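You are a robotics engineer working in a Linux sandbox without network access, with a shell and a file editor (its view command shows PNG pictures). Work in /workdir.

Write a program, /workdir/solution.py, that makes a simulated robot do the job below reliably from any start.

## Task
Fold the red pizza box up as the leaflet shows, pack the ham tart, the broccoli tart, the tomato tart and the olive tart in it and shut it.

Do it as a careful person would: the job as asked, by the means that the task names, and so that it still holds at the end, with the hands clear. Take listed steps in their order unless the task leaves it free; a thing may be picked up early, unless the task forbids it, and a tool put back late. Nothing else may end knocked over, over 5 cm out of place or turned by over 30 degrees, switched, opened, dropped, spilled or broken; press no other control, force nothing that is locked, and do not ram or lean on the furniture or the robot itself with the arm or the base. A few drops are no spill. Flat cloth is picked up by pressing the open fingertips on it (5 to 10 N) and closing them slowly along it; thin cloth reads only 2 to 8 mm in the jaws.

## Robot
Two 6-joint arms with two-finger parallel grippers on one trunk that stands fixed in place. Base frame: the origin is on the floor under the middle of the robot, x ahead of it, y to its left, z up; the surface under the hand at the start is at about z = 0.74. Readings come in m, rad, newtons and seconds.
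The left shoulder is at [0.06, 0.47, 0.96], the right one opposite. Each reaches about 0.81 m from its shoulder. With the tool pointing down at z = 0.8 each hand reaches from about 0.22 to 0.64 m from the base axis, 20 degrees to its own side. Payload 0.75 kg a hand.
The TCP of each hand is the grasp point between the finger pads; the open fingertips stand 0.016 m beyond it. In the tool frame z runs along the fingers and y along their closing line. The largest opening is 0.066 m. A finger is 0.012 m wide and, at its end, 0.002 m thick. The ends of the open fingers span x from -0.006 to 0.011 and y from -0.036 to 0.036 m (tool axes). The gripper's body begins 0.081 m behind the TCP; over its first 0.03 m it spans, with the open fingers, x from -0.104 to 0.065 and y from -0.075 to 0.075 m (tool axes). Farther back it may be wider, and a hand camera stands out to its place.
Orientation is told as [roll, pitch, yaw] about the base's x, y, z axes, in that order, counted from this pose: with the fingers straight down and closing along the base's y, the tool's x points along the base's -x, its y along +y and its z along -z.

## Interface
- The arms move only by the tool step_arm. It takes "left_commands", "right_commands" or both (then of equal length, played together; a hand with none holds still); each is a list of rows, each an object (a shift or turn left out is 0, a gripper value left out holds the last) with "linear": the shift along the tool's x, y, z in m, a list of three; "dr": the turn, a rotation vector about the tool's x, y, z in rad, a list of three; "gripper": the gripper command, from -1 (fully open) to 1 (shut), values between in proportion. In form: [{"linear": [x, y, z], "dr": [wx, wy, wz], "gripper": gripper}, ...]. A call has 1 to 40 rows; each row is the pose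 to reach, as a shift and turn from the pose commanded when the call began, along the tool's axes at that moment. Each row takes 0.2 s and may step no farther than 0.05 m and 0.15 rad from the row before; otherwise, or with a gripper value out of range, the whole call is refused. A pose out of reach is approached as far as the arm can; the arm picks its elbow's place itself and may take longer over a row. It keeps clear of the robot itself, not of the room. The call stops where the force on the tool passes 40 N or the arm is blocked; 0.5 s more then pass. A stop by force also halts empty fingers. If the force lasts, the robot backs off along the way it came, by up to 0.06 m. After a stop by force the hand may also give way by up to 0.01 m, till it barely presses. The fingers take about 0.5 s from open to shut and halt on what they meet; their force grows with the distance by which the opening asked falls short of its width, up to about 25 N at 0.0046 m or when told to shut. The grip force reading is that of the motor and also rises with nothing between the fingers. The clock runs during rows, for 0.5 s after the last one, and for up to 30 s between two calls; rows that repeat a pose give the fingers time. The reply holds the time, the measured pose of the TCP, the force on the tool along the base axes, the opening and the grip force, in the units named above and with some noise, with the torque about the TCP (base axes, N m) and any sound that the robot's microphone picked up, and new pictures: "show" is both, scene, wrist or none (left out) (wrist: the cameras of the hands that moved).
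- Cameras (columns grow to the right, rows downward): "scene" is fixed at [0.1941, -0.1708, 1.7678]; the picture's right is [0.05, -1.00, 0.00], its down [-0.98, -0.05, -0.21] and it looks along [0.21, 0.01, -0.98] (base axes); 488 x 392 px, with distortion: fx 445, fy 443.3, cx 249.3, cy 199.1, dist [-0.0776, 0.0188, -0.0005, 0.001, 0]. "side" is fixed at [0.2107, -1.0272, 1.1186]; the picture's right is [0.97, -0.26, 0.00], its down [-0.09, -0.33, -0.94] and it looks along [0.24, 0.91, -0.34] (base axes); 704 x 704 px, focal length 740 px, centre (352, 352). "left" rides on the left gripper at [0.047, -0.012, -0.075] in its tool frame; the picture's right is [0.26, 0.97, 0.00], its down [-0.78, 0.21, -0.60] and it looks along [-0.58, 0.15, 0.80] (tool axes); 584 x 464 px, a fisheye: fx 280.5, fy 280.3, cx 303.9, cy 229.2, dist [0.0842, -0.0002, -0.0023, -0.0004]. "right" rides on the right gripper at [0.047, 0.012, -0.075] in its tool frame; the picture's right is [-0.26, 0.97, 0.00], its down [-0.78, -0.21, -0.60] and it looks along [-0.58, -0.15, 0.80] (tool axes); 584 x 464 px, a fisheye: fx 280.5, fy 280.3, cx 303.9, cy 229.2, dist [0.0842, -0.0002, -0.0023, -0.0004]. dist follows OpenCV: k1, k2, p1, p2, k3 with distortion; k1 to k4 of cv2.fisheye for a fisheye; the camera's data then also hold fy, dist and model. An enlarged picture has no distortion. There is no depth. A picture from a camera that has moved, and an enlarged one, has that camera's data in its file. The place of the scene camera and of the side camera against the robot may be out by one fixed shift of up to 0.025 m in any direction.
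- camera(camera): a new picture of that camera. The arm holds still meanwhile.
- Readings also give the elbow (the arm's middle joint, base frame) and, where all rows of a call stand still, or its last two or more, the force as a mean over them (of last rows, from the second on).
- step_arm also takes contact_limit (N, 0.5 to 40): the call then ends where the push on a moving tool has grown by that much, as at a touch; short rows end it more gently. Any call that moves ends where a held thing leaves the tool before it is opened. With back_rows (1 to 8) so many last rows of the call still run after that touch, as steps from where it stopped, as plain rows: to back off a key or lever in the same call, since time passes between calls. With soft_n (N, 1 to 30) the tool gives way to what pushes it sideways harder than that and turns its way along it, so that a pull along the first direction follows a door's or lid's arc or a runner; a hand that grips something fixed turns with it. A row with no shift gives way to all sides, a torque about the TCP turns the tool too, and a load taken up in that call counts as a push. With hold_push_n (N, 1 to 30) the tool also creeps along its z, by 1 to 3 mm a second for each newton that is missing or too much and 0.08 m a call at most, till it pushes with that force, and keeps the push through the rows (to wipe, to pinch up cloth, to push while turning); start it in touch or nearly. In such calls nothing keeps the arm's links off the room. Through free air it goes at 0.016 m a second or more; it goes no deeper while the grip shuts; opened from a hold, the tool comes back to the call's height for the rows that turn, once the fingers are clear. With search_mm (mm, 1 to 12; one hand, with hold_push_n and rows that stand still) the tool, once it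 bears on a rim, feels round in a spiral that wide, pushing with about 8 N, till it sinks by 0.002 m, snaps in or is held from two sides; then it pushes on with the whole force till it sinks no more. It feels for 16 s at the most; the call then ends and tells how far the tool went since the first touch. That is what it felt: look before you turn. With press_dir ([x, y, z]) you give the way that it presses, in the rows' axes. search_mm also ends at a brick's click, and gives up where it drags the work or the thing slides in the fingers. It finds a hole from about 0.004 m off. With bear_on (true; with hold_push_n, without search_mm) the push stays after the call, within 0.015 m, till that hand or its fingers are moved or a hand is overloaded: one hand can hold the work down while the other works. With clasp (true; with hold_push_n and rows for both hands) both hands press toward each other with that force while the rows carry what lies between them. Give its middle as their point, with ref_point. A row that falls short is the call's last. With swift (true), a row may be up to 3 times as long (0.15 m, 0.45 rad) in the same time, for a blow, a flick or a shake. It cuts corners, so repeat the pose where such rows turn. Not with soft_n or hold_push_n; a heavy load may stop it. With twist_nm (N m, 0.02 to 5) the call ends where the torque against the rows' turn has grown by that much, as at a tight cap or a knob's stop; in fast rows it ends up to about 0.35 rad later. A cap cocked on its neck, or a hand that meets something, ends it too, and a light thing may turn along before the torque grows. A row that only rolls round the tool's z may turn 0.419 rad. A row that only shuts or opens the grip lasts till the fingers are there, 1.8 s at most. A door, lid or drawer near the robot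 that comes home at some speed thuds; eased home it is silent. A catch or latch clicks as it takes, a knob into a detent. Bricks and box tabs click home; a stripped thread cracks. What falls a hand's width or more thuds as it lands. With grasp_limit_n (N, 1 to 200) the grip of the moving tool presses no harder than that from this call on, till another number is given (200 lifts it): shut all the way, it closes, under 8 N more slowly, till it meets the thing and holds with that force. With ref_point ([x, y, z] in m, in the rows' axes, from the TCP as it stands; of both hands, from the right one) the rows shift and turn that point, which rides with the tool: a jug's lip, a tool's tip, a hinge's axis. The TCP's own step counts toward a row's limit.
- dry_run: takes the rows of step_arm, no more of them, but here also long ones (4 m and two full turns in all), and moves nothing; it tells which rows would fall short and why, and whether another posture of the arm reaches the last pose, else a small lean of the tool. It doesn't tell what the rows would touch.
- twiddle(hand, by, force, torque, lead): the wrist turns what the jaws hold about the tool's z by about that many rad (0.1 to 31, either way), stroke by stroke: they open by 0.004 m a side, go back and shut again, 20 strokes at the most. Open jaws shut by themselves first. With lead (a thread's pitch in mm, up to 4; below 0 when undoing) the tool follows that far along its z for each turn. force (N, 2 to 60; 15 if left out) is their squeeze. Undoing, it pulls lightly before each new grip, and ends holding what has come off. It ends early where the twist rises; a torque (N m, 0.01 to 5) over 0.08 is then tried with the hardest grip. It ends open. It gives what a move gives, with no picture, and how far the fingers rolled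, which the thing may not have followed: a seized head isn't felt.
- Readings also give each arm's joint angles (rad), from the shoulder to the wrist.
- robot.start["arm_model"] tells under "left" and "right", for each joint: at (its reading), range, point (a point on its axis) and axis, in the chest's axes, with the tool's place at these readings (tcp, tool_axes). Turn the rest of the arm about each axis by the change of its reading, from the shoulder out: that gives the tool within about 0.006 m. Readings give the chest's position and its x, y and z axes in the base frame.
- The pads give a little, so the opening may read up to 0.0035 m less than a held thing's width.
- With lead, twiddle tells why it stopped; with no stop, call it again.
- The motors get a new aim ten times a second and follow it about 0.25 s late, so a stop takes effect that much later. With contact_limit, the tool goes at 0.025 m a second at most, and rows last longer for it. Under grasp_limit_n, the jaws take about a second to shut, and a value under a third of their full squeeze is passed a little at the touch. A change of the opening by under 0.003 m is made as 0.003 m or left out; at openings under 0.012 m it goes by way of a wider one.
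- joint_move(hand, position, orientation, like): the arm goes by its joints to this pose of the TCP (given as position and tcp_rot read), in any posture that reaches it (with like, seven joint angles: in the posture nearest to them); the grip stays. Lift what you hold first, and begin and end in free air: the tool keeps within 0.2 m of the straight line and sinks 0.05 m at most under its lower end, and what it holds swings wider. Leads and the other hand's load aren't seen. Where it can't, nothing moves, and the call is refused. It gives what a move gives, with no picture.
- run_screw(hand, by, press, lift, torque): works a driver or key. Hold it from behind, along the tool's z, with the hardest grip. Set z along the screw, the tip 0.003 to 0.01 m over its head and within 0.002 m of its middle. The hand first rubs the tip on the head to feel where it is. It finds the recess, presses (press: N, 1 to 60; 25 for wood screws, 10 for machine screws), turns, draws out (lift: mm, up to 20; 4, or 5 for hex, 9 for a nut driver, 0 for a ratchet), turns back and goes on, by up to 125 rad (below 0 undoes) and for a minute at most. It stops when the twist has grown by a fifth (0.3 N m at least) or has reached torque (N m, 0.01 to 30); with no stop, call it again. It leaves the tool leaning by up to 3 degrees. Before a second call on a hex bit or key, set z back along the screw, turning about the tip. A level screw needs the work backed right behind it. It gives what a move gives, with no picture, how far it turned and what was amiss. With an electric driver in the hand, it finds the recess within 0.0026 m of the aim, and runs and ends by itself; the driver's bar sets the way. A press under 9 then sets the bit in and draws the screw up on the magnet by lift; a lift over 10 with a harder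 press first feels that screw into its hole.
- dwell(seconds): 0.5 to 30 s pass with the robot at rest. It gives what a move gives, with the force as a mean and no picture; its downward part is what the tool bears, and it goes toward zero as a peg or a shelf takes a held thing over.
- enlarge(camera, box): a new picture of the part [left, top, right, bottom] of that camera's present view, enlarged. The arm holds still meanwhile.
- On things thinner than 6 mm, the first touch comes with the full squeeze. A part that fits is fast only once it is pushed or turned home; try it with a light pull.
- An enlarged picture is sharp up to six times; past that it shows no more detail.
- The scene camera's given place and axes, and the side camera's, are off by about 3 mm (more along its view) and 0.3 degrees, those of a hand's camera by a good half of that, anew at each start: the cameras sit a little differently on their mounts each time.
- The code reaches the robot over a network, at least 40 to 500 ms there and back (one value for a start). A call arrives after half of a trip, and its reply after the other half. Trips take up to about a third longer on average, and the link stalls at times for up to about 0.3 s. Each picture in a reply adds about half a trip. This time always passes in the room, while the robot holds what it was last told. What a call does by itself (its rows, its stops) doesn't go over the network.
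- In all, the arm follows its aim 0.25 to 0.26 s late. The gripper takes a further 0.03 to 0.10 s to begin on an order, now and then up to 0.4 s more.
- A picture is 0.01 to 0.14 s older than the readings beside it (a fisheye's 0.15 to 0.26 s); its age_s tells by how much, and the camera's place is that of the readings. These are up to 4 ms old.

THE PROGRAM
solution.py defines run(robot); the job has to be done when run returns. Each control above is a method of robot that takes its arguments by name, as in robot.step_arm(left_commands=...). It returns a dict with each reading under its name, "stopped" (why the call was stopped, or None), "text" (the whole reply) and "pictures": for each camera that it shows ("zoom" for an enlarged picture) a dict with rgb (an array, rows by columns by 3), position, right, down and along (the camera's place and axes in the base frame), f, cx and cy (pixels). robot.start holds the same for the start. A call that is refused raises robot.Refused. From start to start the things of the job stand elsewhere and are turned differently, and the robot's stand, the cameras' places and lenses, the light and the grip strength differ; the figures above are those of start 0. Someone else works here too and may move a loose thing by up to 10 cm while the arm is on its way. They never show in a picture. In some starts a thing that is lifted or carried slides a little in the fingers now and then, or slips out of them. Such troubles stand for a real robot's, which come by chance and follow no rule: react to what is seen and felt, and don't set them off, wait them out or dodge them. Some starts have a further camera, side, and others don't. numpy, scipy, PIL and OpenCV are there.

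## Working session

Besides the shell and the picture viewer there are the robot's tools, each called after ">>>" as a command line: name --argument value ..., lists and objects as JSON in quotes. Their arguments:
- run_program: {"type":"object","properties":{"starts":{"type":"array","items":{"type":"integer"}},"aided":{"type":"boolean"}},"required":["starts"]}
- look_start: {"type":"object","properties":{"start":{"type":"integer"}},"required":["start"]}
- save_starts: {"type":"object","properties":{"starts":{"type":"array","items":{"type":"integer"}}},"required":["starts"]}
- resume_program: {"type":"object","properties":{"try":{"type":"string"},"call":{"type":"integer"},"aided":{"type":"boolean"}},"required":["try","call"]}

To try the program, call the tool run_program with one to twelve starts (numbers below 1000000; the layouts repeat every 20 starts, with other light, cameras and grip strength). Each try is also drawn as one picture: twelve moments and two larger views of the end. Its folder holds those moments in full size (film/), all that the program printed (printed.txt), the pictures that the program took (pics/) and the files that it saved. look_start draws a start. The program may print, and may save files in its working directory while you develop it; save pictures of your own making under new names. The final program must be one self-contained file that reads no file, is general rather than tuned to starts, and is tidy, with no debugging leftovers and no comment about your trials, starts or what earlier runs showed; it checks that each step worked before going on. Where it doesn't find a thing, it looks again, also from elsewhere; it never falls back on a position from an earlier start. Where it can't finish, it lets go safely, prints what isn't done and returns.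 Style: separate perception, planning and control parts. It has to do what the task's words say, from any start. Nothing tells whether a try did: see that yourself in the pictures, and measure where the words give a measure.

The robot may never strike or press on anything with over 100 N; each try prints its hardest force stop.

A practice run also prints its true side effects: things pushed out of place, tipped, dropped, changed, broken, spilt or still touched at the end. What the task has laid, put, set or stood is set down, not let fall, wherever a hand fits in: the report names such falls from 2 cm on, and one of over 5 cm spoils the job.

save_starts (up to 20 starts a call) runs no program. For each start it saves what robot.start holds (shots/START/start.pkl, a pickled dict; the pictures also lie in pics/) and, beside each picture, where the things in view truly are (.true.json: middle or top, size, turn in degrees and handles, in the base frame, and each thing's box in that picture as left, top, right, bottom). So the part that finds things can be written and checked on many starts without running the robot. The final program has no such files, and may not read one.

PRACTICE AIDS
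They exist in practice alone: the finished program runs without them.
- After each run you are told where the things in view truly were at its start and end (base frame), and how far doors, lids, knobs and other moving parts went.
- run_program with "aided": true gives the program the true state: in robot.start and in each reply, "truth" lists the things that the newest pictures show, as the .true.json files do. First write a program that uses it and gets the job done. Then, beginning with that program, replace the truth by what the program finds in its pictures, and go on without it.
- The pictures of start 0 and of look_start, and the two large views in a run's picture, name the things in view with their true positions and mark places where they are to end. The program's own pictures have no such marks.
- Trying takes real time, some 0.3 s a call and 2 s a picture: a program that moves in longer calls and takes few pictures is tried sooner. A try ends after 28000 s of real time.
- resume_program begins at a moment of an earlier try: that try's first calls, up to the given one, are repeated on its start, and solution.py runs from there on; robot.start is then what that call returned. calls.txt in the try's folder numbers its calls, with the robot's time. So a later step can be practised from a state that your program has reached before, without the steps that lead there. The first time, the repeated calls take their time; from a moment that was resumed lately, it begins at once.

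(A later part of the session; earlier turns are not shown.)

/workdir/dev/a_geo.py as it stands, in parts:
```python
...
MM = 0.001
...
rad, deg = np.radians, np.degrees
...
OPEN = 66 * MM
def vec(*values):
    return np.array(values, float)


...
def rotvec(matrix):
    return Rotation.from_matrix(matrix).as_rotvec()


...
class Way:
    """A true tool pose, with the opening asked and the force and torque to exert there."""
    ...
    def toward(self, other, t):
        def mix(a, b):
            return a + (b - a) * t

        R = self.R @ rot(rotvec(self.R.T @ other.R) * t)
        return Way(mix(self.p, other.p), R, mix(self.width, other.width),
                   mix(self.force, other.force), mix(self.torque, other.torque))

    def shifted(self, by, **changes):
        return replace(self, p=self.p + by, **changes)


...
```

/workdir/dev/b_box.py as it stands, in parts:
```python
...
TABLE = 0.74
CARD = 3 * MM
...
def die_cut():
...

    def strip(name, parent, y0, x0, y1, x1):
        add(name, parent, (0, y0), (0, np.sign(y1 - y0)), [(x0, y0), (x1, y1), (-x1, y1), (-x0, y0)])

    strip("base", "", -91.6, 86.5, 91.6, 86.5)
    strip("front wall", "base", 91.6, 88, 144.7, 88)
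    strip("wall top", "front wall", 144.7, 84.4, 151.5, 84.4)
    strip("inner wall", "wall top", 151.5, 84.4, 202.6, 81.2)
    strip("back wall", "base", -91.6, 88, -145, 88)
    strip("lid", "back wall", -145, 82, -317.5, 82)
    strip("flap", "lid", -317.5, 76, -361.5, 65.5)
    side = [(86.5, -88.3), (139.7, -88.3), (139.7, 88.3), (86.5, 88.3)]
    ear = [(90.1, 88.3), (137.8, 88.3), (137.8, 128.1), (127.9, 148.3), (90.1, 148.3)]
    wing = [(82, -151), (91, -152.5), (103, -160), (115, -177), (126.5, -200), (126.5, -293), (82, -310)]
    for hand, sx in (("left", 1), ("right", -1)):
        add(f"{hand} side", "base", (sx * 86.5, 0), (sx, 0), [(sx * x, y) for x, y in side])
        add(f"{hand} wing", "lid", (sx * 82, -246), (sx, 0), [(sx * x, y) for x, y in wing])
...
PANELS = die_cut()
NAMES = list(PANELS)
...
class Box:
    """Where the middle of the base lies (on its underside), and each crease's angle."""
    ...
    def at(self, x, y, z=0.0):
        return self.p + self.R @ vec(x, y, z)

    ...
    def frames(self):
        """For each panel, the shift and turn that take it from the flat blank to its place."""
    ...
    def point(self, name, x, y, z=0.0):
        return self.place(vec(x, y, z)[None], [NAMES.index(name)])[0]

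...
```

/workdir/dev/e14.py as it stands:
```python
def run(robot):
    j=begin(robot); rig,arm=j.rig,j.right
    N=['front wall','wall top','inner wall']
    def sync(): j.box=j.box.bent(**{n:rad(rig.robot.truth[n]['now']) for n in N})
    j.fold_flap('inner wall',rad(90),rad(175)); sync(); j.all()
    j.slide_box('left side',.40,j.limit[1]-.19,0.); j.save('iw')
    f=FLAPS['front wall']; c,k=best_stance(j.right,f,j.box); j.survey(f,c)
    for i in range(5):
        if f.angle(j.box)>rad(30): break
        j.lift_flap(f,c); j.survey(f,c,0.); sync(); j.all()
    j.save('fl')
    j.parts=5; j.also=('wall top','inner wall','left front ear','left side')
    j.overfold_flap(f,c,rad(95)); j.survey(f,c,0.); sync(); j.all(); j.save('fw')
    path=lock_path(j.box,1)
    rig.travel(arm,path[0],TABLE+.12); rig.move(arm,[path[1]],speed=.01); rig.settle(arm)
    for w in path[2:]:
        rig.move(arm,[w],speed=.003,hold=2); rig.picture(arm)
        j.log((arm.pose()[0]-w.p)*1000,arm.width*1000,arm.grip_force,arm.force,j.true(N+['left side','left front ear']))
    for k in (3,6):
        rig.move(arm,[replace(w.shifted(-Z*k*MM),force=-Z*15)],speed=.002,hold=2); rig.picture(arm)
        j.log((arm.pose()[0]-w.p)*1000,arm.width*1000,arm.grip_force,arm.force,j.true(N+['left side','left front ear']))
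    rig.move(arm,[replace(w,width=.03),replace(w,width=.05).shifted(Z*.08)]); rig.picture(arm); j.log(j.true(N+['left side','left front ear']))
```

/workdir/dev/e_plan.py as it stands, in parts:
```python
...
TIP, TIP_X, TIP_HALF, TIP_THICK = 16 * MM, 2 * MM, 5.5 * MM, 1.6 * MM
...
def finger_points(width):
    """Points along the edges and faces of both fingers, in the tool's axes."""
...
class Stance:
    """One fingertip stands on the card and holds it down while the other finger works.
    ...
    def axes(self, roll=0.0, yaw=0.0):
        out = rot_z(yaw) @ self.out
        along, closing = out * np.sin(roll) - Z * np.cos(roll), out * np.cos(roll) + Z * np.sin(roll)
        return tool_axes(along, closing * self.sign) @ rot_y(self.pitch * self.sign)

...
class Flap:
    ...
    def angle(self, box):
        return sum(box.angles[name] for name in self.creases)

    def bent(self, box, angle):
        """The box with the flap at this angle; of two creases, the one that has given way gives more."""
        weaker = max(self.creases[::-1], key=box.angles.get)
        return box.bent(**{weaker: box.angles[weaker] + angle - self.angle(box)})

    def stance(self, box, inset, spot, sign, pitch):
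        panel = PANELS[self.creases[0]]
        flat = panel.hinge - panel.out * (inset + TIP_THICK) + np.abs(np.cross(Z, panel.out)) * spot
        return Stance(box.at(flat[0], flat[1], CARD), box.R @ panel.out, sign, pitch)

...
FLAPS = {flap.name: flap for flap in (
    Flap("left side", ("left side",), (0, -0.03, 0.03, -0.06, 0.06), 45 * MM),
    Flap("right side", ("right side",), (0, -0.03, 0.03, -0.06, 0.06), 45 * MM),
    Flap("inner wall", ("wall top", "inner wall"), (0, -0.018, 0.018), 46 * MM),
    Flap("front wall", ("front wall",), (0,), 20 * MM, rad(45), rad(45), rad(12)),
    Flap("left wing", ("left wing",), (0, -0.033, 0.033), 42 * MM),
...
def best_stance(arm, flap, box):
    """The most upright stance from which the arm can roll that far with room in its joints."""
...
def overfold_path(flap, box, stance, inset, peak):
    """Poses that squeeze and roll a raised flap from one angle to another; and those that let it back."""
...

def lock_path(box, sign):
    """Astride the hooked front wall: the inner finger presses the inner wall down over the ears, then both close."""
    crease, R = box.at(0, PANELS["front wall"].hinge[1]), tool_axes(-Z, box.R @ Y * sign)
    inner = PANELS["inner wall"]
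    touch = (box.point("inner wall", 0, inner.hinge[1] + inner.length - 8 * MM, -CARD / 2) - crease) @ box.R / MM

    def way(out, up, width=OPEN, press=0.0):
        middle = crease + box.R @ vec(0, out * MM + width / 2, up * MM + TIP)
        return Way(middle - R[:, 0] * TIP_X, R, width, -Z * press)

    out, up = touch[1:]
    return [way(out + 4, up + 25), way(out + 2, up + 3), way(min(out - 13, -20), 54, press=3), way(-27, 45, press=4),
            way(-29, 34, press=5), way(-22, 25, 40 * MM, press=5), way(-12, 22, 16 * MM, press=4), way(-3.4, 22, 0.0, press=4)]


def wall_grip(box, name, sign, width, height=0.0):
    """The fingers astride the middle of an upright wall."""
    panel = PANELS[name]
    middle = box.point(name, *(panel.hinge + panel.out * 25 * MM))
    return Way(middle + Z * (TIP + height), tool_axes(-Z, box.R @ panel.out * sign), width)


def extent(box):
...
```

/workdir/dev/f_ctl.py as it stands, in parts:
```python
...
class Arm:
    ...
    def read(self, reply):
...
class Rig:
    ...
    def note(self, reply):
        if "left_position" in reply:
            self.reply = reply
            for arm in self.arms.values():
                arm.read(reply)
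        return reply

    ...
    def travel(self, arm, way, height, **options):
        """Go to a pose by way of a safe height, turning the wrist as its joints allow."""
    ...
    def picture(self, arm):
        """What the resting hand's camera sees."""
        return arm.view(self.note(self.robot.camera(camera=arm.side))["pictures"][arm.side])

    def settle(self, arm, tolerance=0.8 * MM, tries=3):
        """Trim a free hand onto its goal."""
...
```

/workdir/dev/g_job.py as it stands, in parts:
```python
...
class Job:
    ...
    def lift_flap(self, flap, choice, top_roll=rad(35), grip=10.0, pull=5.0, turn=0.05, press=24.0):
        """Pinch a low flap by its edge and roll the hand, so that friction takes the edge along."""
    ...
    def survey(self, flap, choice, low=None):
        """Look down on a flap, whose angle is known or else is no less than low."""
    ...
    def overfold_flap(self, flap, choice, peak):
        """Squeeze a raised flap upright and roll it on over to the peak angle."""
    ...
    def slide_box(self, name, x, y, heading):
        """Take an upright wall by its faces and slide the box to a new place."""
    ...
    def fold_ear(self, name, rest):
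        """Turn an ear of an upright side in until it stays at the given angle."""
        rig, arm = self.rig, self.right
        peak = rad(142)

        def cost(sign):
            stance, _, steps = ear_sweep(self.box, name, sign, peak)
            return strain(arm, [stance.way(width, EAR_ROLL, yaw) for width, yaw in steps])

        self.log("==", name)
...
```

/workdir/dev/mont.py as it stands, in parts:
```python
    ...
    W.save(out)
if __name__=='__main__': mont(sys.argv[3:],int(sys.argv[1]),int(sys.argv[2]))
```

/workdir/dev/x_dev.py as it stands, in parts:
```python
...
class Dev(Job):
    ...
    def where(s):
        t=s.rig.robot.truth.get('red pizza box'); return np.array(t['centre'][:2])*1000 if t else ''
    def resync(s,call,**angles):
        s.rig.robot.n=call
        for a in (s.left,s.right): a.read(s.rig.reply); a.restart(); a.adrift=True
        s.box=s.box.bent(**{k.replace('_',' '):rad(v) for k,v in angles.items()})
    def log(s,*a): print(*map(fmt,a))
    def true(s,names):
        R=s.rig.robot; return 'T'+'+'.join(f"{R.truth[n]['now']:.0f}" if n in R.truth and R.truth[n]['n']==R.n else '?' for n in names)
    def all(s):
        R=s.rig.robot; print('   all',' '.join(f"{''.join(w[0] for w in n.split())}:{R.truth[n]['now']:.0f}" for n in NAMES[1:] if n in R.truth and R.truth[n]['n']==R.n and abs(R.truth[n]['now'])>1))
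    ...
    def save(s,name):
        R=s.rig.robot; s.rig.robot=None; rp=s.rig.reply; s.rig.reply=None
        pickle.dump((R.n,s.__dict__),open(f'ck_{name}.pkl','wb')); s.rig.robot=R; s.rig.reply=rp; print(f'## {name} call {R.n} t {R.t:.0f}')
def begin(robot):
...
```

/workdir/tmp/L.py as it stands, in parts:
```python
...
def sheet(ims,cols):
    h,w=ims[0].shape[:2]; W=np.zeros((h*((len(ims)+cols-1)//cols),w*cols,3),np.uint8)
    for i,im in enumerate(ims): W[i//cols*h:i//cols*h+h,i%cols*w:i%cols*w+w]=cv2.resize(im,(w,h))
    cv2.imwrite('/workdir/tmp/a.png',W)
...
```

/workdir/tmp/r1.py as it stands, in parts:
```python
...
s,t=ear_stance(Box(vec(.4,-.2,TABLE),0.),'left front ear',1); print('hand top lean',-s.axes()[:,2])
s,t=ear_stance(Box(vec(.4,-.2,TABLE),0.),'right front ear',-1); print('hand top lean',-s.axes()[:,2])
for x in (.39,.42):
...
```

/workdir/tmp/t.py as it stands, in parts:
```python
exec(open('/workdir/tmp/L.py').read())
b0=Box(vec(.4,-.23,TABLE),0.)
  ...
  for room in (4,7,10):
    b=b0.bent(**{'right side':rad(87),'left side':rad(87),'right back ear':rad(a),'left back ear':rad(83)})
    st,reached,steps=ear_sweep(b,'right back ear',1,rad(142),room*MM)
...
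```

```bash
mkdir -p /workdir/sim && cd /workdir && cat > sim/S.py <<'E'
exec(open('/workdir/tmp/L.py').read())
import mujoco
def V(a): return ' '.join(f'{x:.6g}' for x in np.ravel(a))
LEN={'front wall':176,'wall top':169,'inner wall':169,'back wall':176,'lid':164,'flap':152}
class Sim:
    "my own model of the blank and two floating hands"
    def __init__(s,rest={},peak={},mu_t=.25,mu_c=.4,mu_f=.55,My=.3,scale={},p=(.4,-.23),heading=0.,klin=(2500,2500,1300),start={},lock=False,tarts=False):
        meshes=[];
        def body(n):
            P=PANELS[n]; o=PANELS[P.parent].hinge*(P.parent!='base') if P.parent else None
            h=P.hinge*(n!='base'); c=P.corners-h
            if n=='base': c=c*(85/86.5,90/91.6,1)
            meshes.append(f'<mesh name="{n}" vertex="{V(np.concatenate([c+Z*CARD/2,c-Z*CARD/2]))}"/>')
            g=f'<geom name="{n}" type="mesh" mesh="{n}" density="170" friction="{mu_c}" rgba=".8 .25 .25 1" contype="1" conaffinity="7"/>'
            if n=='base': head=f'<body name="base" pos="{p[0]} {p[1]} {TABLE+CARD/2}" euler="0 0 {heading}"><freejoint/>'
            else: head=f'<body name="{n}" pos="{V(h-o)}"><joint name="{n}" axis="{V(np.cross(P.out,Z))}" range="-1.6 2.7" armature="2e-5" damping=".002"/>'
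            return head+g+''.join(body(k) for k,q in PANELS.items() if q.parent==n)+'</body>'
        blank=body('base')
        F=finger_points(0.)[:120].reshape(20,6,3); tip,root=F[0],F[-1]; ext=root+(root-tip)*(27/70)*vec(.3,.3,1)
        meshes.append(f'<mesh name="f0" vertex="{V(np.concatenate([tip,root,ext]))}"/><mesh name="f1" vertex="{V(np.concatenate([tip,root,ext])*(1,-1,1))}"/>')
        hands=''
        for h,y in (('right',-.2),('left',.2)):
            fs=''.join(f'<body name="{h}{i}"><joint name="{h}{i}" type="slide" axis="0 {1-2*i} 0" range="0 .033" damping="60" armature=".2"/><geom name="{h}{i}" type="mesh" mesh="f{i}" mass=".03" friction="{mu_f}" priority="2" contype="2" conaffinity="5" rgba=".3 .3 .3 1"/></body>' for i in (0,1))
            hands+=f'<body name="{h}" pos=".35 {y} 1.1" euler="0 3.14159 0" gravcomp="1"><freejoint name="{h}"/><inertial pos="0 0 0" mass="1" diaginertia=".005 .005 .005"/><geom name="{h}palm" type="box" size=".0845 .075 .015" pos="-.0195 0 -.096" contype="2" conaffinity="5" rgba=".5 .5 .5 .25"/>{fs.replace("<body ","<body gravcomp=\"1\" ")}</body>'
        eq=''.join(f'<joint joint1="{h}0" joint2="{h}1" solref=".004 1"/>' for h in ('right','left'))
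        if lock: eq+=''.join(f'<joint joint1="{n}" polycoef="1.5708 0 0 0 0" solref=".004 1"/>' for n in ('front wall','wall top','inner wall'))
        xml=f'''<mujoco><compiler angle="radian"/><option timestep=".001" cone="elliptic" impratio="10" integrator="implicitfast"/><default><geom solref=".004 1" solimp=".95 .99 .001"/></default><asset>{''.join(meshes)}</asset><worldbody>
<geom name="table" type="plane" size="1 1 .1" pos="0 0 {TABLE}" friction="{mu_t}" priority="1" contype="4" conaffinity="3"/>{blank}{hands}</worldbody><equality>{eq}</equality></mujoco>'''
        s.m=m=mujoco.MjModel.from_xml_string(xml); s.d=d=mujoco.MjData(m); s.N=NAMES[1:]
        s.qa=np.array([m.joint(n).qposadr[0] for n in s.N]); s.da=np.array([m.joint(n).dofadr[0] for n in s.N]); s.ja=np.array([m.joint(n).id for n in s.N])
        s.My=np.array([My*scale.get(n,1)*LEN.get(n,48 if 'ear' in n else 159 if 'wing' in n else 176)/176 for n in s.N])
        s.rest=rad([float(rest.get(n,0)) for n in s.N]); s.peak=np.array([rad(peak[n]) if n in peak else r/.65+rad(15.5) if r>0 else rad(15.5) for n,r in zip(s.N,s.rest)])
        d.qpos[s.qa]=[rad(start[n]) if n in start else r for n,r in zip(s.N,s.rest)]; s.klin=np.array(klin,float); s.grip=25.
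        mujoco.mj_forward(m,d); s.goal={h:Way(*s.pose(h)) for h in ('right','left')}; s.frames=[]
        for h in s.goal: d.joint(h+'0').qpos=d.joint(h+'1').qpos=.033
        s.law()
    def pose(s,h='right'): b=s.d.body(h); return b.xpos.copy(),b.xmat.reshape(3,3).copy()
    def width(s,h='right'): return s.d.joint(h+'0').qpos[0]+s.d.joint(h+'1').qpos[0]
    def law(s):
        q=s.d.qpos[s.qa]; e=rad(15.5); s.peak=np.maximum(s.peak,q)
        s.rest=np.maximum(s.rest,.63*(q-e)); s.rest=np.minimum(s.rest,q+rad(20))
        k=s.My/(e+.37*(s.peak-e)); m=s.m
        m.jnt_stiffness[s.ja]=k; m.qpos_spring[s.qa]=s.rest; m.dof_frictionloss[s.da]=k*rad(3)
    def put(s,w,h='right'):
        j=s.d.joint(h); j.qpos[:3]=w.p; j.qpos[3:]=Rotation.from_matrix(w.R).as_quat(scalar_first=True); j.qvel[:]=0
        s.d.joint(h+'0').qpos=s.d.joint(h+'1').qpos=w.width/2; s.goal[h]=w; mujoco.mj_forward(s.m,s.d)
    def tick(s,n=1):
        d=s.d
        for _ in range(n):
            for h,w in s.goal.items():
                p,R=s.pose(h); j=d.joint(h); da=s.m.joint(h).dofadr[0]
                s.m.dof_damping[da:da+3]=150; s.m.dof_damping[da+3:da+6]=2
                f=s.klin*(w.p-p)+w.force; E=w.R@R.T; t=40*.5*vec(E[2,1]-E[1,2],E[0,2]-E[2,0],E[1,0]-E[0,1])+w.torque
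                d.xfrc_applied[s.m.body(h).id]=np.concatenate([f,t]); g=np.clip((w.width-(.0046 if w.width<=0 else 0)-s.width(h))*25/.0046,-s.grip,25)
                d.joint(h+'0').qfrc_applied=d.joint(h+'1').qfrc_applied=g
            s.law(); mujoco.mj_step(s.m,d,4)
    def move(s,ways,h='right',speed=.04,turn=.5,hold=.15):
        if not isinstance(ways,dict): ways={h:ways}
        for i in range(len(next(iter(ways.values())))):
            a={h:s.goal[h] for h in ways}; b={h:ways[h][i] for h in ways}
            T=max(max(np.linalg.norm(b[h].p-a[h].p)/speed,np.linalg.norm(rotvec(a[h].R.T@b[h].R))/turn,abs(b[h].width-a[h].width)/.1,np.linalg.norm(b[h].force-a[h].force)/60,.02) for h in a)
            n=int(T/.02)+1
            for k in range(n):
                for h in a: s.goal[h]=a[h].toward(b[h],(k+1)/n)
                s.tick(5)
        s.tick(int(hold/.004))
    def ang(s,*names): return [float(deg(s.d.qpos[s.qa[s.N.index(n)]])) for n in names]
    def box(s):
        b=s.d.body('base'); R=b.xmat.reshape(3,3); return Box(b.xpos-Z*CARD/2,np.arctan2(R[1,0],R[0,0]),dict(zip(s.N,s.d.qpos[s.qa].copy())))
    def force(s,h='right'): w=s.goal[h]; return s.klin*(w.p-s.pose(h)[0])+w.force
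    def rep(s,*names,h='right'):
        b=s.box(); return '+'.join(f'{a:.0f}' for a in s.ang(*names))+f' w{s.width(h)*1000:.0f} F{s.force(h).round(0)} box{((b.p-(.4,-.23,TABLE))*1000).round(0)} h{deg(b.heading):.0f}'
    def snap(s,text='',right=Y,up=Z,centre=None,half=.11,size=260):
        m,d=s.m,s.d; im=np.full((size,size,3),255,np.uint8); c=s.box().at(0,.08,.06) if centre is None else centre
        px=lambda P:np.stack([size/2+(P-c)@right/half*size/2,size/2-(P-c)@up/half*size/2],-1)
        for g in range(1,m.ngeom):
            if m.geom_type[g]==7: i=m.geom_dataid[g]; v=m.mesh_vert[m.mesh_vertadr[i]:m.mesh_vertadr[i]+m.mesh_vertnum[i]]
            else: v=np.array([(a,b,e) for a in(-1,1) for b in(-1,1) for e in(-1,1)])*m.geom_size[g]
            P=d.geom_xpos[g]+v@d.geom_xmat[g].reshape(3,3).T; n=m.geom(g).name
            col=(0,140,0) if 'ear' in n or 'wing' in n else (200,170,170) if 'side' in n else (0,0,220) if n in PANELS else (60,60,60)
            cv2.polylines(im,[cv2.convexHull((px(P)*16).astype(np.int32))],True,col,1,cv2.LINE_AA,4)
        cv2.putText(im,text,(2,12),0,.38,(0,0,0)); s.frames.append(im)
TRAY={'left side':87,'right side':87,'left front ear':80,'right front ear':80,'left back ear':82,'right back ear':82}
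E
cat > sim/a1.py <<'E'
exec(open('/workdir/sim/S.py').read())
N=['front wall','wall top','inner wall','left side','left front ear']
for mu_c in (.3,.6):
  for rest in ({'front wall':45,'wall top':7,'inner wall':92,'left side':82,'right side':82},{'front wall':52,'wall top':4,'inner wall':81,'left side':77,'right side':77}):
    t=time.time(); S=Sim({**TRAY,**rest},peak={'inner wall':154,'front wall':90,'left side':150,'right side':150},mu_c=mu_c); S.tick(50); print(mu_c,S.rep(*N))
    path=lock_path(S.box(),1); S.put(path[0]); S.move([path[1]])
    for w in path[2:]:
        S.move([w]); print('  ',S.rep(*N)); S.snap()
    print(time.time()-t)
sheet(S.frames,3)
E
python3 sim/a1.py
```

```text
0.3 45+7+92+82+80 w66 F[0. 0. 0.] box[ 0.  0. -0.] h0
   54+12+109+90+88 w66 F[ 0. -2. -6.] box[ 0. -9. -0.] h0
   55+12+109+90+89 w66 F[  0.  -4. -17.] box[  0. -13.  -0.] h0
   57+11+110+90+95 w66 F[  0.  -5. -31.] box[  0. -13.  -0.] h0
   57+11+110+91+88 w41 F[  0.   5. -43.] box[  0. -12.  -0.] h0
   56+11+110+91+88 w17 F[  0.  10. -46.] box[ 0. -5. -0.] h0
   56+12+110+91+88 w-3 F[  0.   5. -47.] box[ 0. -2.  8.] h0
0.7971639633178711
0.3 52+4+81+77+80 w66 F[0. 0. 0.] box[ 0.  0. -0.] h0
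   65+11+106+88+92 w66 F[-0. -1. -6.] box[-0. -0. -0.] h-0
   74+12+109+90+89 w66 F[-0.  0. -9.] box[-0. -0. -0.] h-0
   84+14+117+89+89 w66 F[ 0.  2. -9.] box[-0.  2. -0.] h-0
   85+13+119+89+89 w41 F[-0. -0. -6.] box[-0. 15. -0.] h-0
   91+27+138+89+90 w18 F[ 0. -0. -0.] box[-0.  4. 21.] h-0
   90+45+135+87+90 w7 F[-0.  0.  1.] box[-0. -1. 17.] h0
0.7649550437927246
0.6 45+7+92+82+80 w66 F[0. 0. 0.] box[ 0.  0. -0.] h0
   61+10+102+83+99 w66 F[ -0.  -1. -11.] box[ 0. -3. -0.] h-0
   69+11+103+87+111 w66 F[ -0.   1. -18.] box[ 0. -3. -0.] h-0
   71+12+106+92+113 w66 F[ -0.   0. -27.] box[ 0. -3. -0.] h0
   69+12+108+92+110 w44 F[  0.   1. -39.] box[-0. -1. -0.] h0
   70+12+108+92+109 w43 F[  0.  -4. -42.] box[-0. -1. -0.] h0
   70+12+108+92+109 w42 F[  0.  -2. -42.] box[-0. -2. -0.] h0
0.6395883560180664
0.6 52+4+81+77+80 w66 F[0. 0. 0.] box[ 0.  0. -0.] h0
   68+8+97+78+99 w66 F[ -0.   1. -15.] box[-0.  0. -0.] h0
   76+9+97+81+111 w66 F[ -0.   3. -22.] box[-0.  0. -0.] h0
   85+9+98+89+126 w66 F[  0.   7. -29.] box[-0.  5. -0.] h0
   88+6+102+92+130 w43 F[  1.   3. -37.] box[-0. 15. -0.] h0
   88+3+106+92+128 w41 F[  1.  -3. -40.] box[-0. 15. -0.] h0
   88+3+106+92+126 w40 F[  1.  -3. -40.] box[-0. 15. -0.] h0
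0.5888328552246094
```

```bash
cd /workdir && cat > sim/a2.py <<'E'
exec(open('/workdir/sim/S.py').read())
N=['front wall','wall top','inner wall','left side','left front ear']
def mk(box):
    crease=box.at(0,PANELS['front wall'].hinge[1]); out=box.R@Y
    def way(o,up,roll=0,width=66,press=0.,squeeze=0):
        R=Stance(crease,out).axes(rad(roll)); w=width*MM
        return Way(crease+out*o*MM+Z*up*MM-R@vec(TIP_X,-w/2,TIP),R,max(w-squeeze*MM,0),-Z*press)
    tip=(box.point('inner wall',0,202.6*MM,-CARD/2)-crease)@box.R/MM
    return way,tip[1],tip[2]
def path(box,roll=35,end=-52,lap=7):
    way,o,z=mk(box); a=rad(90-roll-29)
    o0,z0=o+lap*np.cos(a)+2,z-lap*np.sin(a)
    return [way(o0,z0+8,roll),way(o0,z0,roll),way((o0+end)/2-3,(z0+56)/2+3,roll*.7,press=3),way(end,56,roll*.3,press=5),way(end-3,44,0,press=7),
        way(end-1,34,0,52,press=8),way(end+8,24,0,34,press=8),way(end+16,17,0,16,press=8),way(end+19,15,0,10,press=8,squeeze=10)]
if __name__=='__main__':
  for inner in (50,60,70,80):
    for mu_c in (.3,.45,.7):
        S=Sim({**TRAY,'front wall':52,'wall top':5,'inner wall':inner,'left side':84,'right side':84},peak={'front wall':90,'left side':150,'right side':150},mu_c=mu_c); S.tick(50)
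        P=path(S.box()); S.put(P[0]); S.move([P[1]]); L=[]
        for w in P[2:]:
            S.move([w]); L.append('+'.join(f'{a:.0f}' for a in S.ang(*N[:3]))+f'/{-S.force()[2]:.0f}')
            if inner==60 and mu_c==.45: S.snap(S.rep(*N))
        print(inner,mu_c,*L,S.rep())
  sheet(S0 if 0 else FR,4) if 0 else None
E
sed -i 's/if inner==60 and mu_c==.45: S.snap(S.rep(\*N))/if inner==60 and mu_c==.45: S.snap(S.rep(*N)); FR=S.frames/; s/  sheet(S0 if 0 else FR,4) if 0 else None/  sheet(FR,4)/' sim/a2.py; python3 sim/a2.py
```

```text
50 0.3 66+14+72/4 89+19+80/5 90+23+89/8 88+32+93/8 89+36+107/9 90+43+123/10 90+54+126/9  w8 F[ 0. -0. -9.] box[  0. -25.  -0.] h0
50 0.45 66+14+72/4 89+19+80/6 91+23+89/8 88+32+93/8 89+34+107/11 89+42+122/13 90+53+126/10  w8 F[  0.   1. -10.] box[  0. -26.   0.] h0
50 0.7 66+14+72/4 89+19+81/6 91+23+89/8 88+30+95/8 89+30+109/13 89+39+123/14 90+49+130/11  w8 F[  0.   1. -11.] box[  0. -26.  -0.] h0
60 0.3 63+12+78/3 81+17+91/5 86+20+99/7 87+23+107/8 89+27+115/9 90+36+130/10 91+50+130/8  w8 F[ 0.  1. -8.] box[ -0. -26.  -0.] h0
60 0.45 63+12+78/3 81+17+91/5 86+20+99/7 87+23+107/8 89+26+116/9 90+37+128/10 90+51+129/9  w8 F[ 0.  1. -9.] box[ -0. -26.  -0.] h0
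60 0.7 63+12+78/3 80+17+91/5 85+20+99/7 87+23+107/8 89+25+117/9 90+35+130/10 90+49+130/9  w8 F[ 0.  1. -9.] box[ -0. -26.  -0.] h0
70 0.3 59+10+85/2 73+15+99/5 79+17+107/8 85+20+114/8 87+22+121/8 91+31+134/9 91+48+132/8  w8 F[ 0.  1. -8.] box[  0. -26.  -0.] h0
70 0.45 59+10+85/2 72+15+99/5 77+17+107/9 83+19+113/12 87+22+121/9 91+30+135/10 91+47+132/9  w8 F[ 0.  1. -9.] box[  0. -26.  -0.] h0
70 0.7 59+10+85/2 76+14+95/7 82+14+98/17 89+14+101/22 88+9+109/33 88+9+112/40 88+10+115/40  w37 F[  1.  -2. -40.] box[ -0. -11.  -0.] h0
80 0.3 57+9+93/2 68+12+104/4 72+13+108/14 80+14+112/19 88+19+124/7 91+30+135/9 91+47+133/8  w8 F[ 0.  1. -8.] box[  0. -26.  -0.] h0
80 0.45 57+9+93/2 67+12+104/5 70+13+108/16 71+12+109/28 72+10+112/40 74+9+113/48 75+8+115/49  w39 F[ -0.   8. -49.] box[  0. -26.  -0.] h0
80 0.7 57+9+93/2 74+11+98/8 79+11+100/18 85+12+102/26 85+6+109/38 85+6+110/46 85+6+111/48  w40 F[  1.   1. -48.] box[ -0. -14.  -0.] h0
```

View /workdir/tmp/a.png

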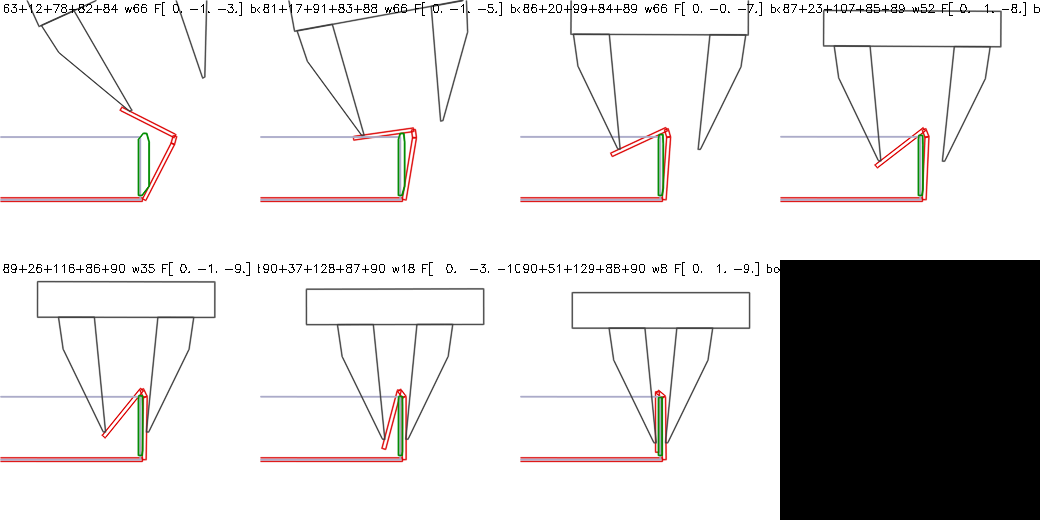

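```bash
cd /workdir
python3 - <<'E'
p='dev/e_plan.py'; s=open(p).read()
a=s.index("def lock_path"); b=s.index("def wall_grip")
s=s[:a]+'''def lock_path(box, sign):
    """The back of one finger tips the inner wall over, which draws the front wall upright; then both close on it.

    The finger goes a little farther in than the walls need, so that the box is dragged
    and the table's friction helps. Poses are given by that fingertip: outward and up (mm)
    from the front crease.
    """
    crease, out = box.at(0, PANELS["front wall"].hinge[1]), box.R @ Y
    edge = box.point("inner wall", 0, PANELS["inner wall"].corners[:, 1].max(), -CARD / 2)
    _, ahead, up = (edge - crease) @ box.R / MM + vec(0, 8, -3)

    def way(ahead, up, roll=0.0, width=66, press=0.0, squeeze=0):
        R = Stance(crease, out, sign).axes(rad(roll))
        tip = crease + (out * ahead + Z * up) * MM
        return Way(tip - R @ vec(TIP_X, -sign * width * MM / 2, TIP), R, (width - squeeze) * MM, -Z * press)

    return [way(ahead, up + 10, 35), way(ahead, up, 35), way(ahead / 2 - 29, up / 2 + 31, 25, press=3),
            way(-52, 56, 10, press=5), way(-55, 44, press=7), way(-53, 34, 0, 52, press=8),
            way(-44, 24, 0, 34, press=8), way(-36, 17, 0, 16, press=8), way(-33, 15, 0, 10, press=8, squeeze=10)]


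'''+s[b:]
open(p,'w').write(s)
E
cat > dev/e14.py <<'E'
def run(robot):
    j=begin(robot); rig,arm=j.rig,j.right
    j.resync(314,wall_top=7,inner_wall=51); j.box=replace(j.box,p=vec(.4138,-.2645,TABLE),heading=rad(-.4))
    N=['front wall','wall top','inner wall']
    def sync(): j.box=j.box.bent(**{n:rad(rig.robot.truth[n]['now']) for n in N})
    j.slide_box('left side',.40,j.limit[1]-.19,0.); j.save('iw')
    f=FLAPS['front wall']; c,k=best_stance(j.right,f,j.box); j.survey(f,c)
    for i in range(5):
        if f.angle(j.box)>rad(30): break
        j.lift_flap(f,c); j.survey(f,c,0.); sync()
    j.overfold_flap(f,c,rad(92)); j.survey(f,c,0.); sync(); j.all(); j.save('fw')
    path=lock_path(j.box,1); P=j.box.at(0,.07,.04)
    rig.travel(arm,path[0],TABLE+.14); rig.settle(arm); rig.move(arm,[path[1]],speed=.01)
    for w in path[2:]:
        rig.move(arm,[w],speed=.004,hold=1); rig.picture(arm)
        j.log((arm.pose()[0]-w.p)*1000,arm.width*1000,arm.grip_force,arm.force,j.true(N+['left side','left front ear']),j.where())
    for k in (3,6):
        rig.move(arm,[replace(w.shifted(-Z*k*MM),force=-Z*15)],speed=.002,hold=2); rig.picture(arm)
        j.log((arm.pose()[0]-w.p)*1000,arm.width*1000,arm.grip_force,arm.force,j.true(N+['left side','left front ear']))
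    j.save('sq'); rig.note(rig.robot.dwell(seconds=20))
    rig.move(arm,[replace(w,width=.03),replace(w,width=.066),replace(w,width=.066).shifted(Z*.08)]); rig.picture(arm); j.log(j.true(N+['left side','left front ear']))
E
./mk e14.py runs/041_start0/ck_ears.pkl
```

```text
(no output)
```

>>> resume_program --try "042_start0" --call 314 --aided true

```text
start 0: the program ran to its end; ended at 1050 s after 91 calls; force stops 0; side effects: none; picture: runs/043_start0/film.png
truly, at the start (base frame, m): red pizza box middle [0.376, -0.22, 0.741], turned -171.0 degrees; ham tart middle [0.365, 0.156, 0.758], turned 80.0 degrees; red pizza box inside top [0.376, -0.221, 0.743], turned -171.0 degrees; broccoli tart middle [0.377, 0.021, 0.759], turned 151.0 degrees; tomato tart middle [0.457, 0.164, 0.759], turned 106.0 degrees; olive tart middle [0.536, -0.019, 0.756], turned -139.0 degrees; red pizza box front wall middle [0.358, -0.103, 0.741], turned to -0.0 degrees (shut 90.0, open 0.0); red pizza box wall top middle [0.354, -0.073, 0.741], turned to -0.0 degrees (shut 90.0, open 0.0); red pizza box right front ear middle [0.247, -0.121, 0.741], turned to -0.0 degrees (shut 90.0, open 0.0); red pizza box inner wall middle [0.349, -0.044, 0.741], turned to -0.0 degrees (shut 90.0, open 0.0); red pizza box right side middle [0.264, -0.237, 0.741], turned to 0.0 degrees (shut 90.0, open 0.0); serving slate middle [0.46, 0.085, 0.744], turned -90.0 degrees; red pizza box left front ear middle [0.47, -0.087, 0.741], turned to -0.0 degrees (shut 90.0, open 0.0); red pizza box left side middle [0.488, -0.203, 0.741], turned to 0.0 degrees (shut 90.0, open 0.0); red pizza box back wall middle [0.394, -0.337, 0.741], turned to -0.0 degrees (shut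 90.0, open 0.0); red pizza box right back ear middle [0.282, -0.353, 0.741], turned to 0.0 degrees (shut 90.0, open 0.0)
truly, at the end (base frame, m): red pizza box middle [0.392, -0.312, 0.742], turned -177.0 degrees; ham tart middle [0.365, 0.156, 0.758], turned 80.0 degrees; red pizza box inside top [0.392, -0.314, 0.743], turned -177.0 degrees; broccoli tart middle [0.377, 0.021, 0.759], turned 151.0 degrees; tomato tart middle [0.457, 0.164, 0.759], turned 106.0 degrees; olive tart middle [0.543, -0.015, 0.756], turned -144.0 degrees; red pizza box right front ear middle [0.328, -0.222, 0.77], turned to 79.3 degrees (shut 90.0, open 0.0); red pizza box left front ear middle [0.445, -0.215, 0.768], turned to 78.4 degrees (shut 90.0, open 0.0); red pizza box front wall middle [0.385, -0.194, 0.742], turned to 0.0 degrees (shut 90.0, open 0.0); red pizza box wall top middle [0.384, -0.164, 0.742], turned to 4.3 degrees (shut 90.0, open 0.0); red pizza box inner wall middle [0.382, -0.136, 0.751], turned to 16.0 degrees (shut 90.0, open 0.0); red pizza box left side middle [0.479, -0.307, 0.768], turned to 89.7 degrees (shut 90.0, open 0.0); red pizza box right side middle [0.304, -0.317, 0.768], turned to 86.4 degrees (shut 90.0, open 0.0); red pizza box right back ear middle [0.339, -0.408, 0.77], turned to 81.9 degrees (shut 90.0, open 0.0); red pizza box left back ear middle [0.455, -0.401, 0.768], turned to 80.8 degrees (shut 90.0, open 0.0); red pizza box back wall middle [0.399, -0.43, 0.741], turned to -0.0 degrees (shut 90.0, open 0.0)
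truly, parts that move: red pizza box front wall turns from 90 (shut) to 0 (open) degrees: -0 at the start, -2.2 to 0.2 on the way, 0 at the end; red pizza box wall top turns from 90 (shut) to 0 (open) degrees: -0 at the start, -0 to 18.4 on the way, 4.3 at the end; red pizza box right front ear turns from 90 (shut) to 0 (open) degrees: -0 at the start, -0 to 79.6 on the way, 79.3 at the end; red pizza box inner wall turns from 90 (shut) to 0 (open) degrees: -0 at the start, -0 to 100.3 on the way, 16 at the end; red pizza box right side turns from 90 (shut) to 0 (open) degrees: 0 at the start, 0 to 86.5 on the way, 86.4 at the end; red pizza box left front ear turns from 90 (shut) to 0 (open) degrees: -0 at the start, -0 to 78.7 on the way, 78.4 at the end; red pizza box left side turns from 90 (shut) to 0 (open) degrees: 0 at the start, 0 to 89.7 on the way, 89.7 at the end; red pizza box back wall turns from 90 (shut) to 0 (open) degrees: -0 at the start, -0.5 to 0.1 on the way, -0 at the end
held 2.0 25.5
## iw call 324 t 846
  saw#326 n210 0.77 [ 400.1 -214.3] z-0.0 h-0.0  
lift w 66.0 57.6 45.6 T0
  saw#335 n148 0.58 [ 398.3 -229.1] z-0.1 h1.0 101 T0
   CHEAT iw:51>19 fw:101>0
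lift w 66.0 57.6 45.2 T0
  saw#343 n201 0.72 [ 398.4 -243.1] z0.3 h1.6 1 T0
lift w 66.0 56.8 45.2 T0
  saw#354 n204 0.66 [ 397.1 -261.1] z0.7 h2.4 1 T0
lift w 66.0 58.0 47.2 T0
  saw#362 n181 0.65 [ 396.1 -275.6] z0.9 h2.9 1 T0
lift w 66.0 57.6 46.2 T0
  saw#371 n183 0.65 [ 396.3 -289.2] z0.7 h3.3 1 T0
over 4.5 92.0 w 50.3 47.2 0.0 a 1.6 -0.3 F 14.4 T0 [ 392. -294.]
dwelt T0
  saw#379 n187 0.65 [ 396.7 -292.9] z0.8 h3.6 1 T0
   all wt:4 iw:16 ls:90 lfe:78 lbe:81 rs:86 rfe:79 rbe:82
## fw call 379 t 992
[-3.2 -1.  -5.7] 66.0 0.0 [ 5.8  5.  -7. ] T-0+4+16+90+78 [ 393. -325.]
[-3.  -2.  -6.8] 66.0 0.0 [10.4  6.1 -5.3] T-0+4+16+90+78 [ 393. -325.]
[-2.4 -1.9 -4. ] 66.0 0.1 [-8.8 -7.4  1.7] T-0+4+16+90+78 [ 393. -325.]
[-2.2 -0.6 -3.1] 52.4 0.2 [1.2 2.3 5.6] T-0+4+16+90+78 [ 393. -325.]
[-2.8 -1.6 -4.1] 33.8 0.0 [-3.  -1.3  4.3] T-0+4+16+90+78 [ 393. -325.]
[-2.8 -1.2 -4. ] 16.2 0.1 [0.6 1.  4.1] T-0+4+16+90+78 [ 393. -325.]
[-3.  -1.8 -4.9] 0.0 18.1 [-4.1 -2.9  3.9] T-0+4+16+90+78 [ 393. -325.]
[-3.7 -2.4 -9.7] 0.0 18.8 [1.9 1.4 3.7] T-0+4+16+90+78
[ -4.3  -2.7 -11.5] 0.0 18.8 [-0.7 -0.3  6.8] T0+4+16+90+78
## sq call 402 t 1026
T0+4+16+90+78
```

```bash
cd /workdir
cat > sim/a3.py <<'E'
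exec(open('/workdir/sim/S.py').read())
N=['front wall','wall top','inner wall','left side','left front ear']
A=lambda S,n=3:'+'.join(f'{a:.0f}' for a in S.ang(*N[:n]))
FR=[]
for inner in (45,55,65):
    for mu_c in (.45,.7):
      for sc in (1,.7):
        S=Sim({**TRAY,'front wall':52,'wall top':5,'inner wall':inner,'left side':82,'right side':82},peak={'inner wall':152,'front wall':90,'left side':150,'right side':150},mu_c=mu_c,scale={'inner wall':sc}); S.tick(50)
        P=lock_path(S.box(),1); S.put(P[0]); S.move([P[1]]); L=[]
        for w in P[2:]: S.move([w]); L.append(A(S)+f'/{-S.force()[2]:.0f}')
        print(inner,mu_c,sc,*L)
for f0 in (30,42):
  for roll,inset in ((8,5),(12,6),(18,6)):
    S=Sim({**TRAY,'front wall':f0,'wall top':5,'inner wall':92,'left side':82,'right side':82},peak={'inner wall':152,'left side':150,'right side':150},mu_c=.45); S.tick(50)
    f=replace(FLAPS['front wall'],top_roll=rad(roll),lead=rad(72)); box=S.box(); st=f.stance(box,inset*MM,0,1,0.)
    bend,back=overfold_path(f,box,st,inset*MM,rad(91))
    S.put(st.way(OPEN,height=.1)); S.move([st.way(OPEN,height=.005),st.way(OPEN,press=10)]); L=[A(S)]
    for i,w in enumerate(bend):
        S.move([w],hold=0)
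        if i%3==0 or i==len(bend)-1:
            L.append(A(S))
            if roll==12 and f0==42: S.snap(S.rep(*N)); FR=S.frames
    S.move(back+[st.way(OPEN,height=.005),st.way(OPEN,height=.1)]); print(f0,roll,*L,S.rep(*N))
sheet(FR,5)
E
python3 sim/a3.py
```

```text
45 0.45 1 64+13+73/4 84+18+87/5 88+19+98/7 89+20+108/7 90+22+118/11 90+36+126/13 90+50+130/10
45 0.45 0.7 62+11+77/3 74+14+98/5 80+16+109/7 85+16+118/8 88+16+127/7 91+26+138/9 91+44+135/8
45 0.7 1 64+13+73/3 83+18+88/5 87+18+99/7 88+19+109/7 90+21+120/9 90+36+127/12 91+48+132/9
45 0.7 0.7 62+11+77/3 82+14+90/8 87+14+94/16 91+15+96/24 90+8+111/31 90+7+117/37 91+37+139/25
55 0.45 1 62+12+78/3 77+16+94/5 83+19+103/7 86+20+113/8 88+21+122/8 91+28+137/9 91+46+134/8
55 0.45 0.7 60+10+81/2 72+14+100/5 77+14+109/10 80+14+113/18 88+17+127/7 91+26+138/9 91+43+136/8
55 0.7 1 62+12+78/3 82+15+89/7 88+15+92/16 91+16+95/23 89+20+119/14 90+33+132/12 91+47+132/10
55 0.7 0.7 60+10+81/2 79+13+92/8 85+13+95/18 91+14+96/24 91+7+106/35 90+6+109/43 90+6+112/44
65 0.45 1 60+10+84/2 72+15+99/5 78+17+107/9 83+18+113/12 88+21+122/8 91+29+136/9 91+46+133/8
65 0.45 0.7 58+9+86/2 69+13+103/5 72+13+108/14 73+12+110/26 75+8+115/38 77+6+118/45 81+7+120/43
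65 0.7 1 60+10+84/2 79+13+92/8 85+13+95/18 91+15+96/24 91+8+105/35 90+8+108/43 90+8+110/44
65 0.7 0.7 58+9+86/2 76+11+95/9 82+12+97/19 89+12+99/25 89+6+107/37 88+5+108/46 88+5+110/47
30 8 30+5+92 31+5+92 45+6+92 57+4+84 69+2+54 78+2+52 78+2+52 39+5+72+82+80 w66 F[-0.  0.  1.] box[ 0. -6. -0.] h0
30 12 30+5+92 30+5+92 45+6+92 57+5+85 69+2+55 81+2+52 82+2+52 42+5+72+82+80 w66 F[-0.  0.  1.] box[ 0. -6. -0.] h0
30 18 30+5+92 30+5+92 45+6+92 57+5+85 69+2+55 83+3+52 87+3+52 45+5+72+82+80 w66 F[-0.  0.  1.] box[-0. -7. -0.] h0
42 8 42+5+92 43+5+92 56+4+89 70+1+55 78+2+53 78+2+52 42+5+72+82+80 w66 F[-0.  0.  1.] box[ 0. -6. -0.] h0
42 12 42+5+92 43+5+92 56+5+91 69+1+57 81+2+52 82+2+52 42+5+72+82+80 w66 F[-0.  0.  1.] box[ 0. -6. -0.] h0
42 18 42+5+92 43+5+92 56+5+91 69+1+57 83+2+52 87+2+52 45+5+72+82+80 w66 F[-0.  0.  1.] box[ 0. -7. -0.] h0
```

```bash
cd /workdir && cat > sim/a4.py <<'E'
exec(open('/workdir/sim/S.py').read())
N=['front wall','wall top','inner wall','left side','left front ear']
A=lambda S,n=3:'+'.join(f'{a:.0f}' for a in S.ang(*N[:n]))
FR=[]
for inner in (20,30,40):
    for mu_c,sc in ((.45,1),(.7,.7)):
        S=Sim({**TRAY,'front wall':52,'wall top':5,'inner wall':inner,'left side':82,'right side':82},peak={'inner wall':152,'front wall':90,'left side':150,'right side':150},mu_c=mu_c,scale={'inner wall':sc}); S.tick(50)
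        P=lock_path(S.box(),1); S.put(P[0]); S.move([P[1]]); L=[]
        for w in P[2:]: S.move([w]); L.append(A(S)+f'/{-S.force()[2]:.0f}')
        print(inner,mu_c,sc,*L)
def mk(box):
    crease=box.at(0,PANELS['front wall'].hinge[1]); out=box.R@Y
    def way(o,up,roll=0,width=66,press=0.,squeeze=0):
        R=Stance(crease,out).axes(rad(roll)); w=width*MM
        return Way(crease+out*o*MM+Z*up*MM-R@vec(TIP_X,-w/2,TIP),R,max(w-squeeze*MM,0),-Z*press)
    return way
for f0 in (30,42):
  for roll,zt,we in ((0,20,8),(8,20,8),(8,20,14),(8,28,8)):
    S=Sim({**TRAY,'front wall':f0,'wall top':5,'inner wall':92,'left side':82,'right side':82},peak={'inner wall':152,'left side':150,'right side':150},mu_c=.45); S.tick(50)
    way=mk(S.box()); S.put(way(-4,110)); S.move([way(-4,zt)]); L=[A(S)]
    for t in np.linspace(0,1,6)[1:]:
        S.move([way(-4,zt,roll*t,66+(we-66)*t,press=3*t)],hold=0); L.append(A(S))
        if roll==8 and zt==20 and we==8: S.snap(S.rep(*N)); FR+=S.frames[-1:]
    print(f0,roll,zt,we,*L,S.rep())
sheet(FR,5)
E
python3 sim/a4.py
```

```text
20 0.45 1 43+4+16/2 51+5+22/1 52+5+20/1 52+5+22/1 51+5+20/1 51+5+20/1 51+5+20/0
20 0.7 0.7 43+4+15/2 51+6+23/1 52+5+21/2 52+5+23/1 51+5+20/1 51+5+20/1 51+5+20/0
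30 0.45 1 64+15+65/5 87+18+85/6 89+19+97/8 89+20+107/9 90+22+116/13 90+34+127/15 91+47+132/10
30 0.7 0.7 61+12+73/3 82+14+90/8 87+14+94/17 91+15+96/24 90+10+111/31 91+18+141/23 91+42+137/19
40 0.45 1 63+14+72/4 86+18+85/5 89+19+96/7 89+20+106/8 90+22+116/13 90+34+127/15 90+48+131/10
40 0.7 0.7 62+12+75/3 82+14+90/7 87+14+94/16 91+15+96/23 90+10+112/30 91+21+140/18 91+44+135/15
30 0 20 8 30+5+92 30+5+92 30+5+92 30+5+92 31+6+84 35+7+75  w19 F[ 0. -7. -8.] box[  0. -36.  -0.] h0
30 8 20 8 30+5+92 30+5+92 30+5+92 30+5+92 32+8+88 35+9+81  w20 F[ 0. -7. -9.] box[ -0. -37.  -0.] h0
30 8 20 14 30+5+92 30+5+92 30+5+92 30+5+92 30+6+92 35+9+83  w20 F[ 0. -7. -8.] box[  0. -34.  -0.] h-0
30 8 28 8 30+5+92 30+5+92 30+5+92 30+5+92 29+4+88 27+3+81  w9 F[ 0. -5. -1.] box[  0. -48.   0.] h0
42 0 20 8 42+5+92 42+5+92 42+5+92 42+5+89 45+3+77 51+3+65  w18 F[  0.  -7. -10.] box[ -0. -24.  -0.] h-0
42 8 20 8 42+5+92 42+5+92 43+5+92 42+5+92 47+5+79 53+4+72  w20 F[  0.  -8. -12.] box[ -0. -24.  -0.] h0
42 8 20 14 42+5+92 42+5+92 42+5+92 42+5+92 44+5+86 52+4+73  w21 F[  0.  -7. -11.] box[  0. -22.  -0.] h0
42 8 28 8 42+5+92 42+5+92 42+5+92 42+5+90 39+3+82 43+6+72  w16 F[ 0. -7. -6.] box[  0. -34.  -0.] h-0
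```

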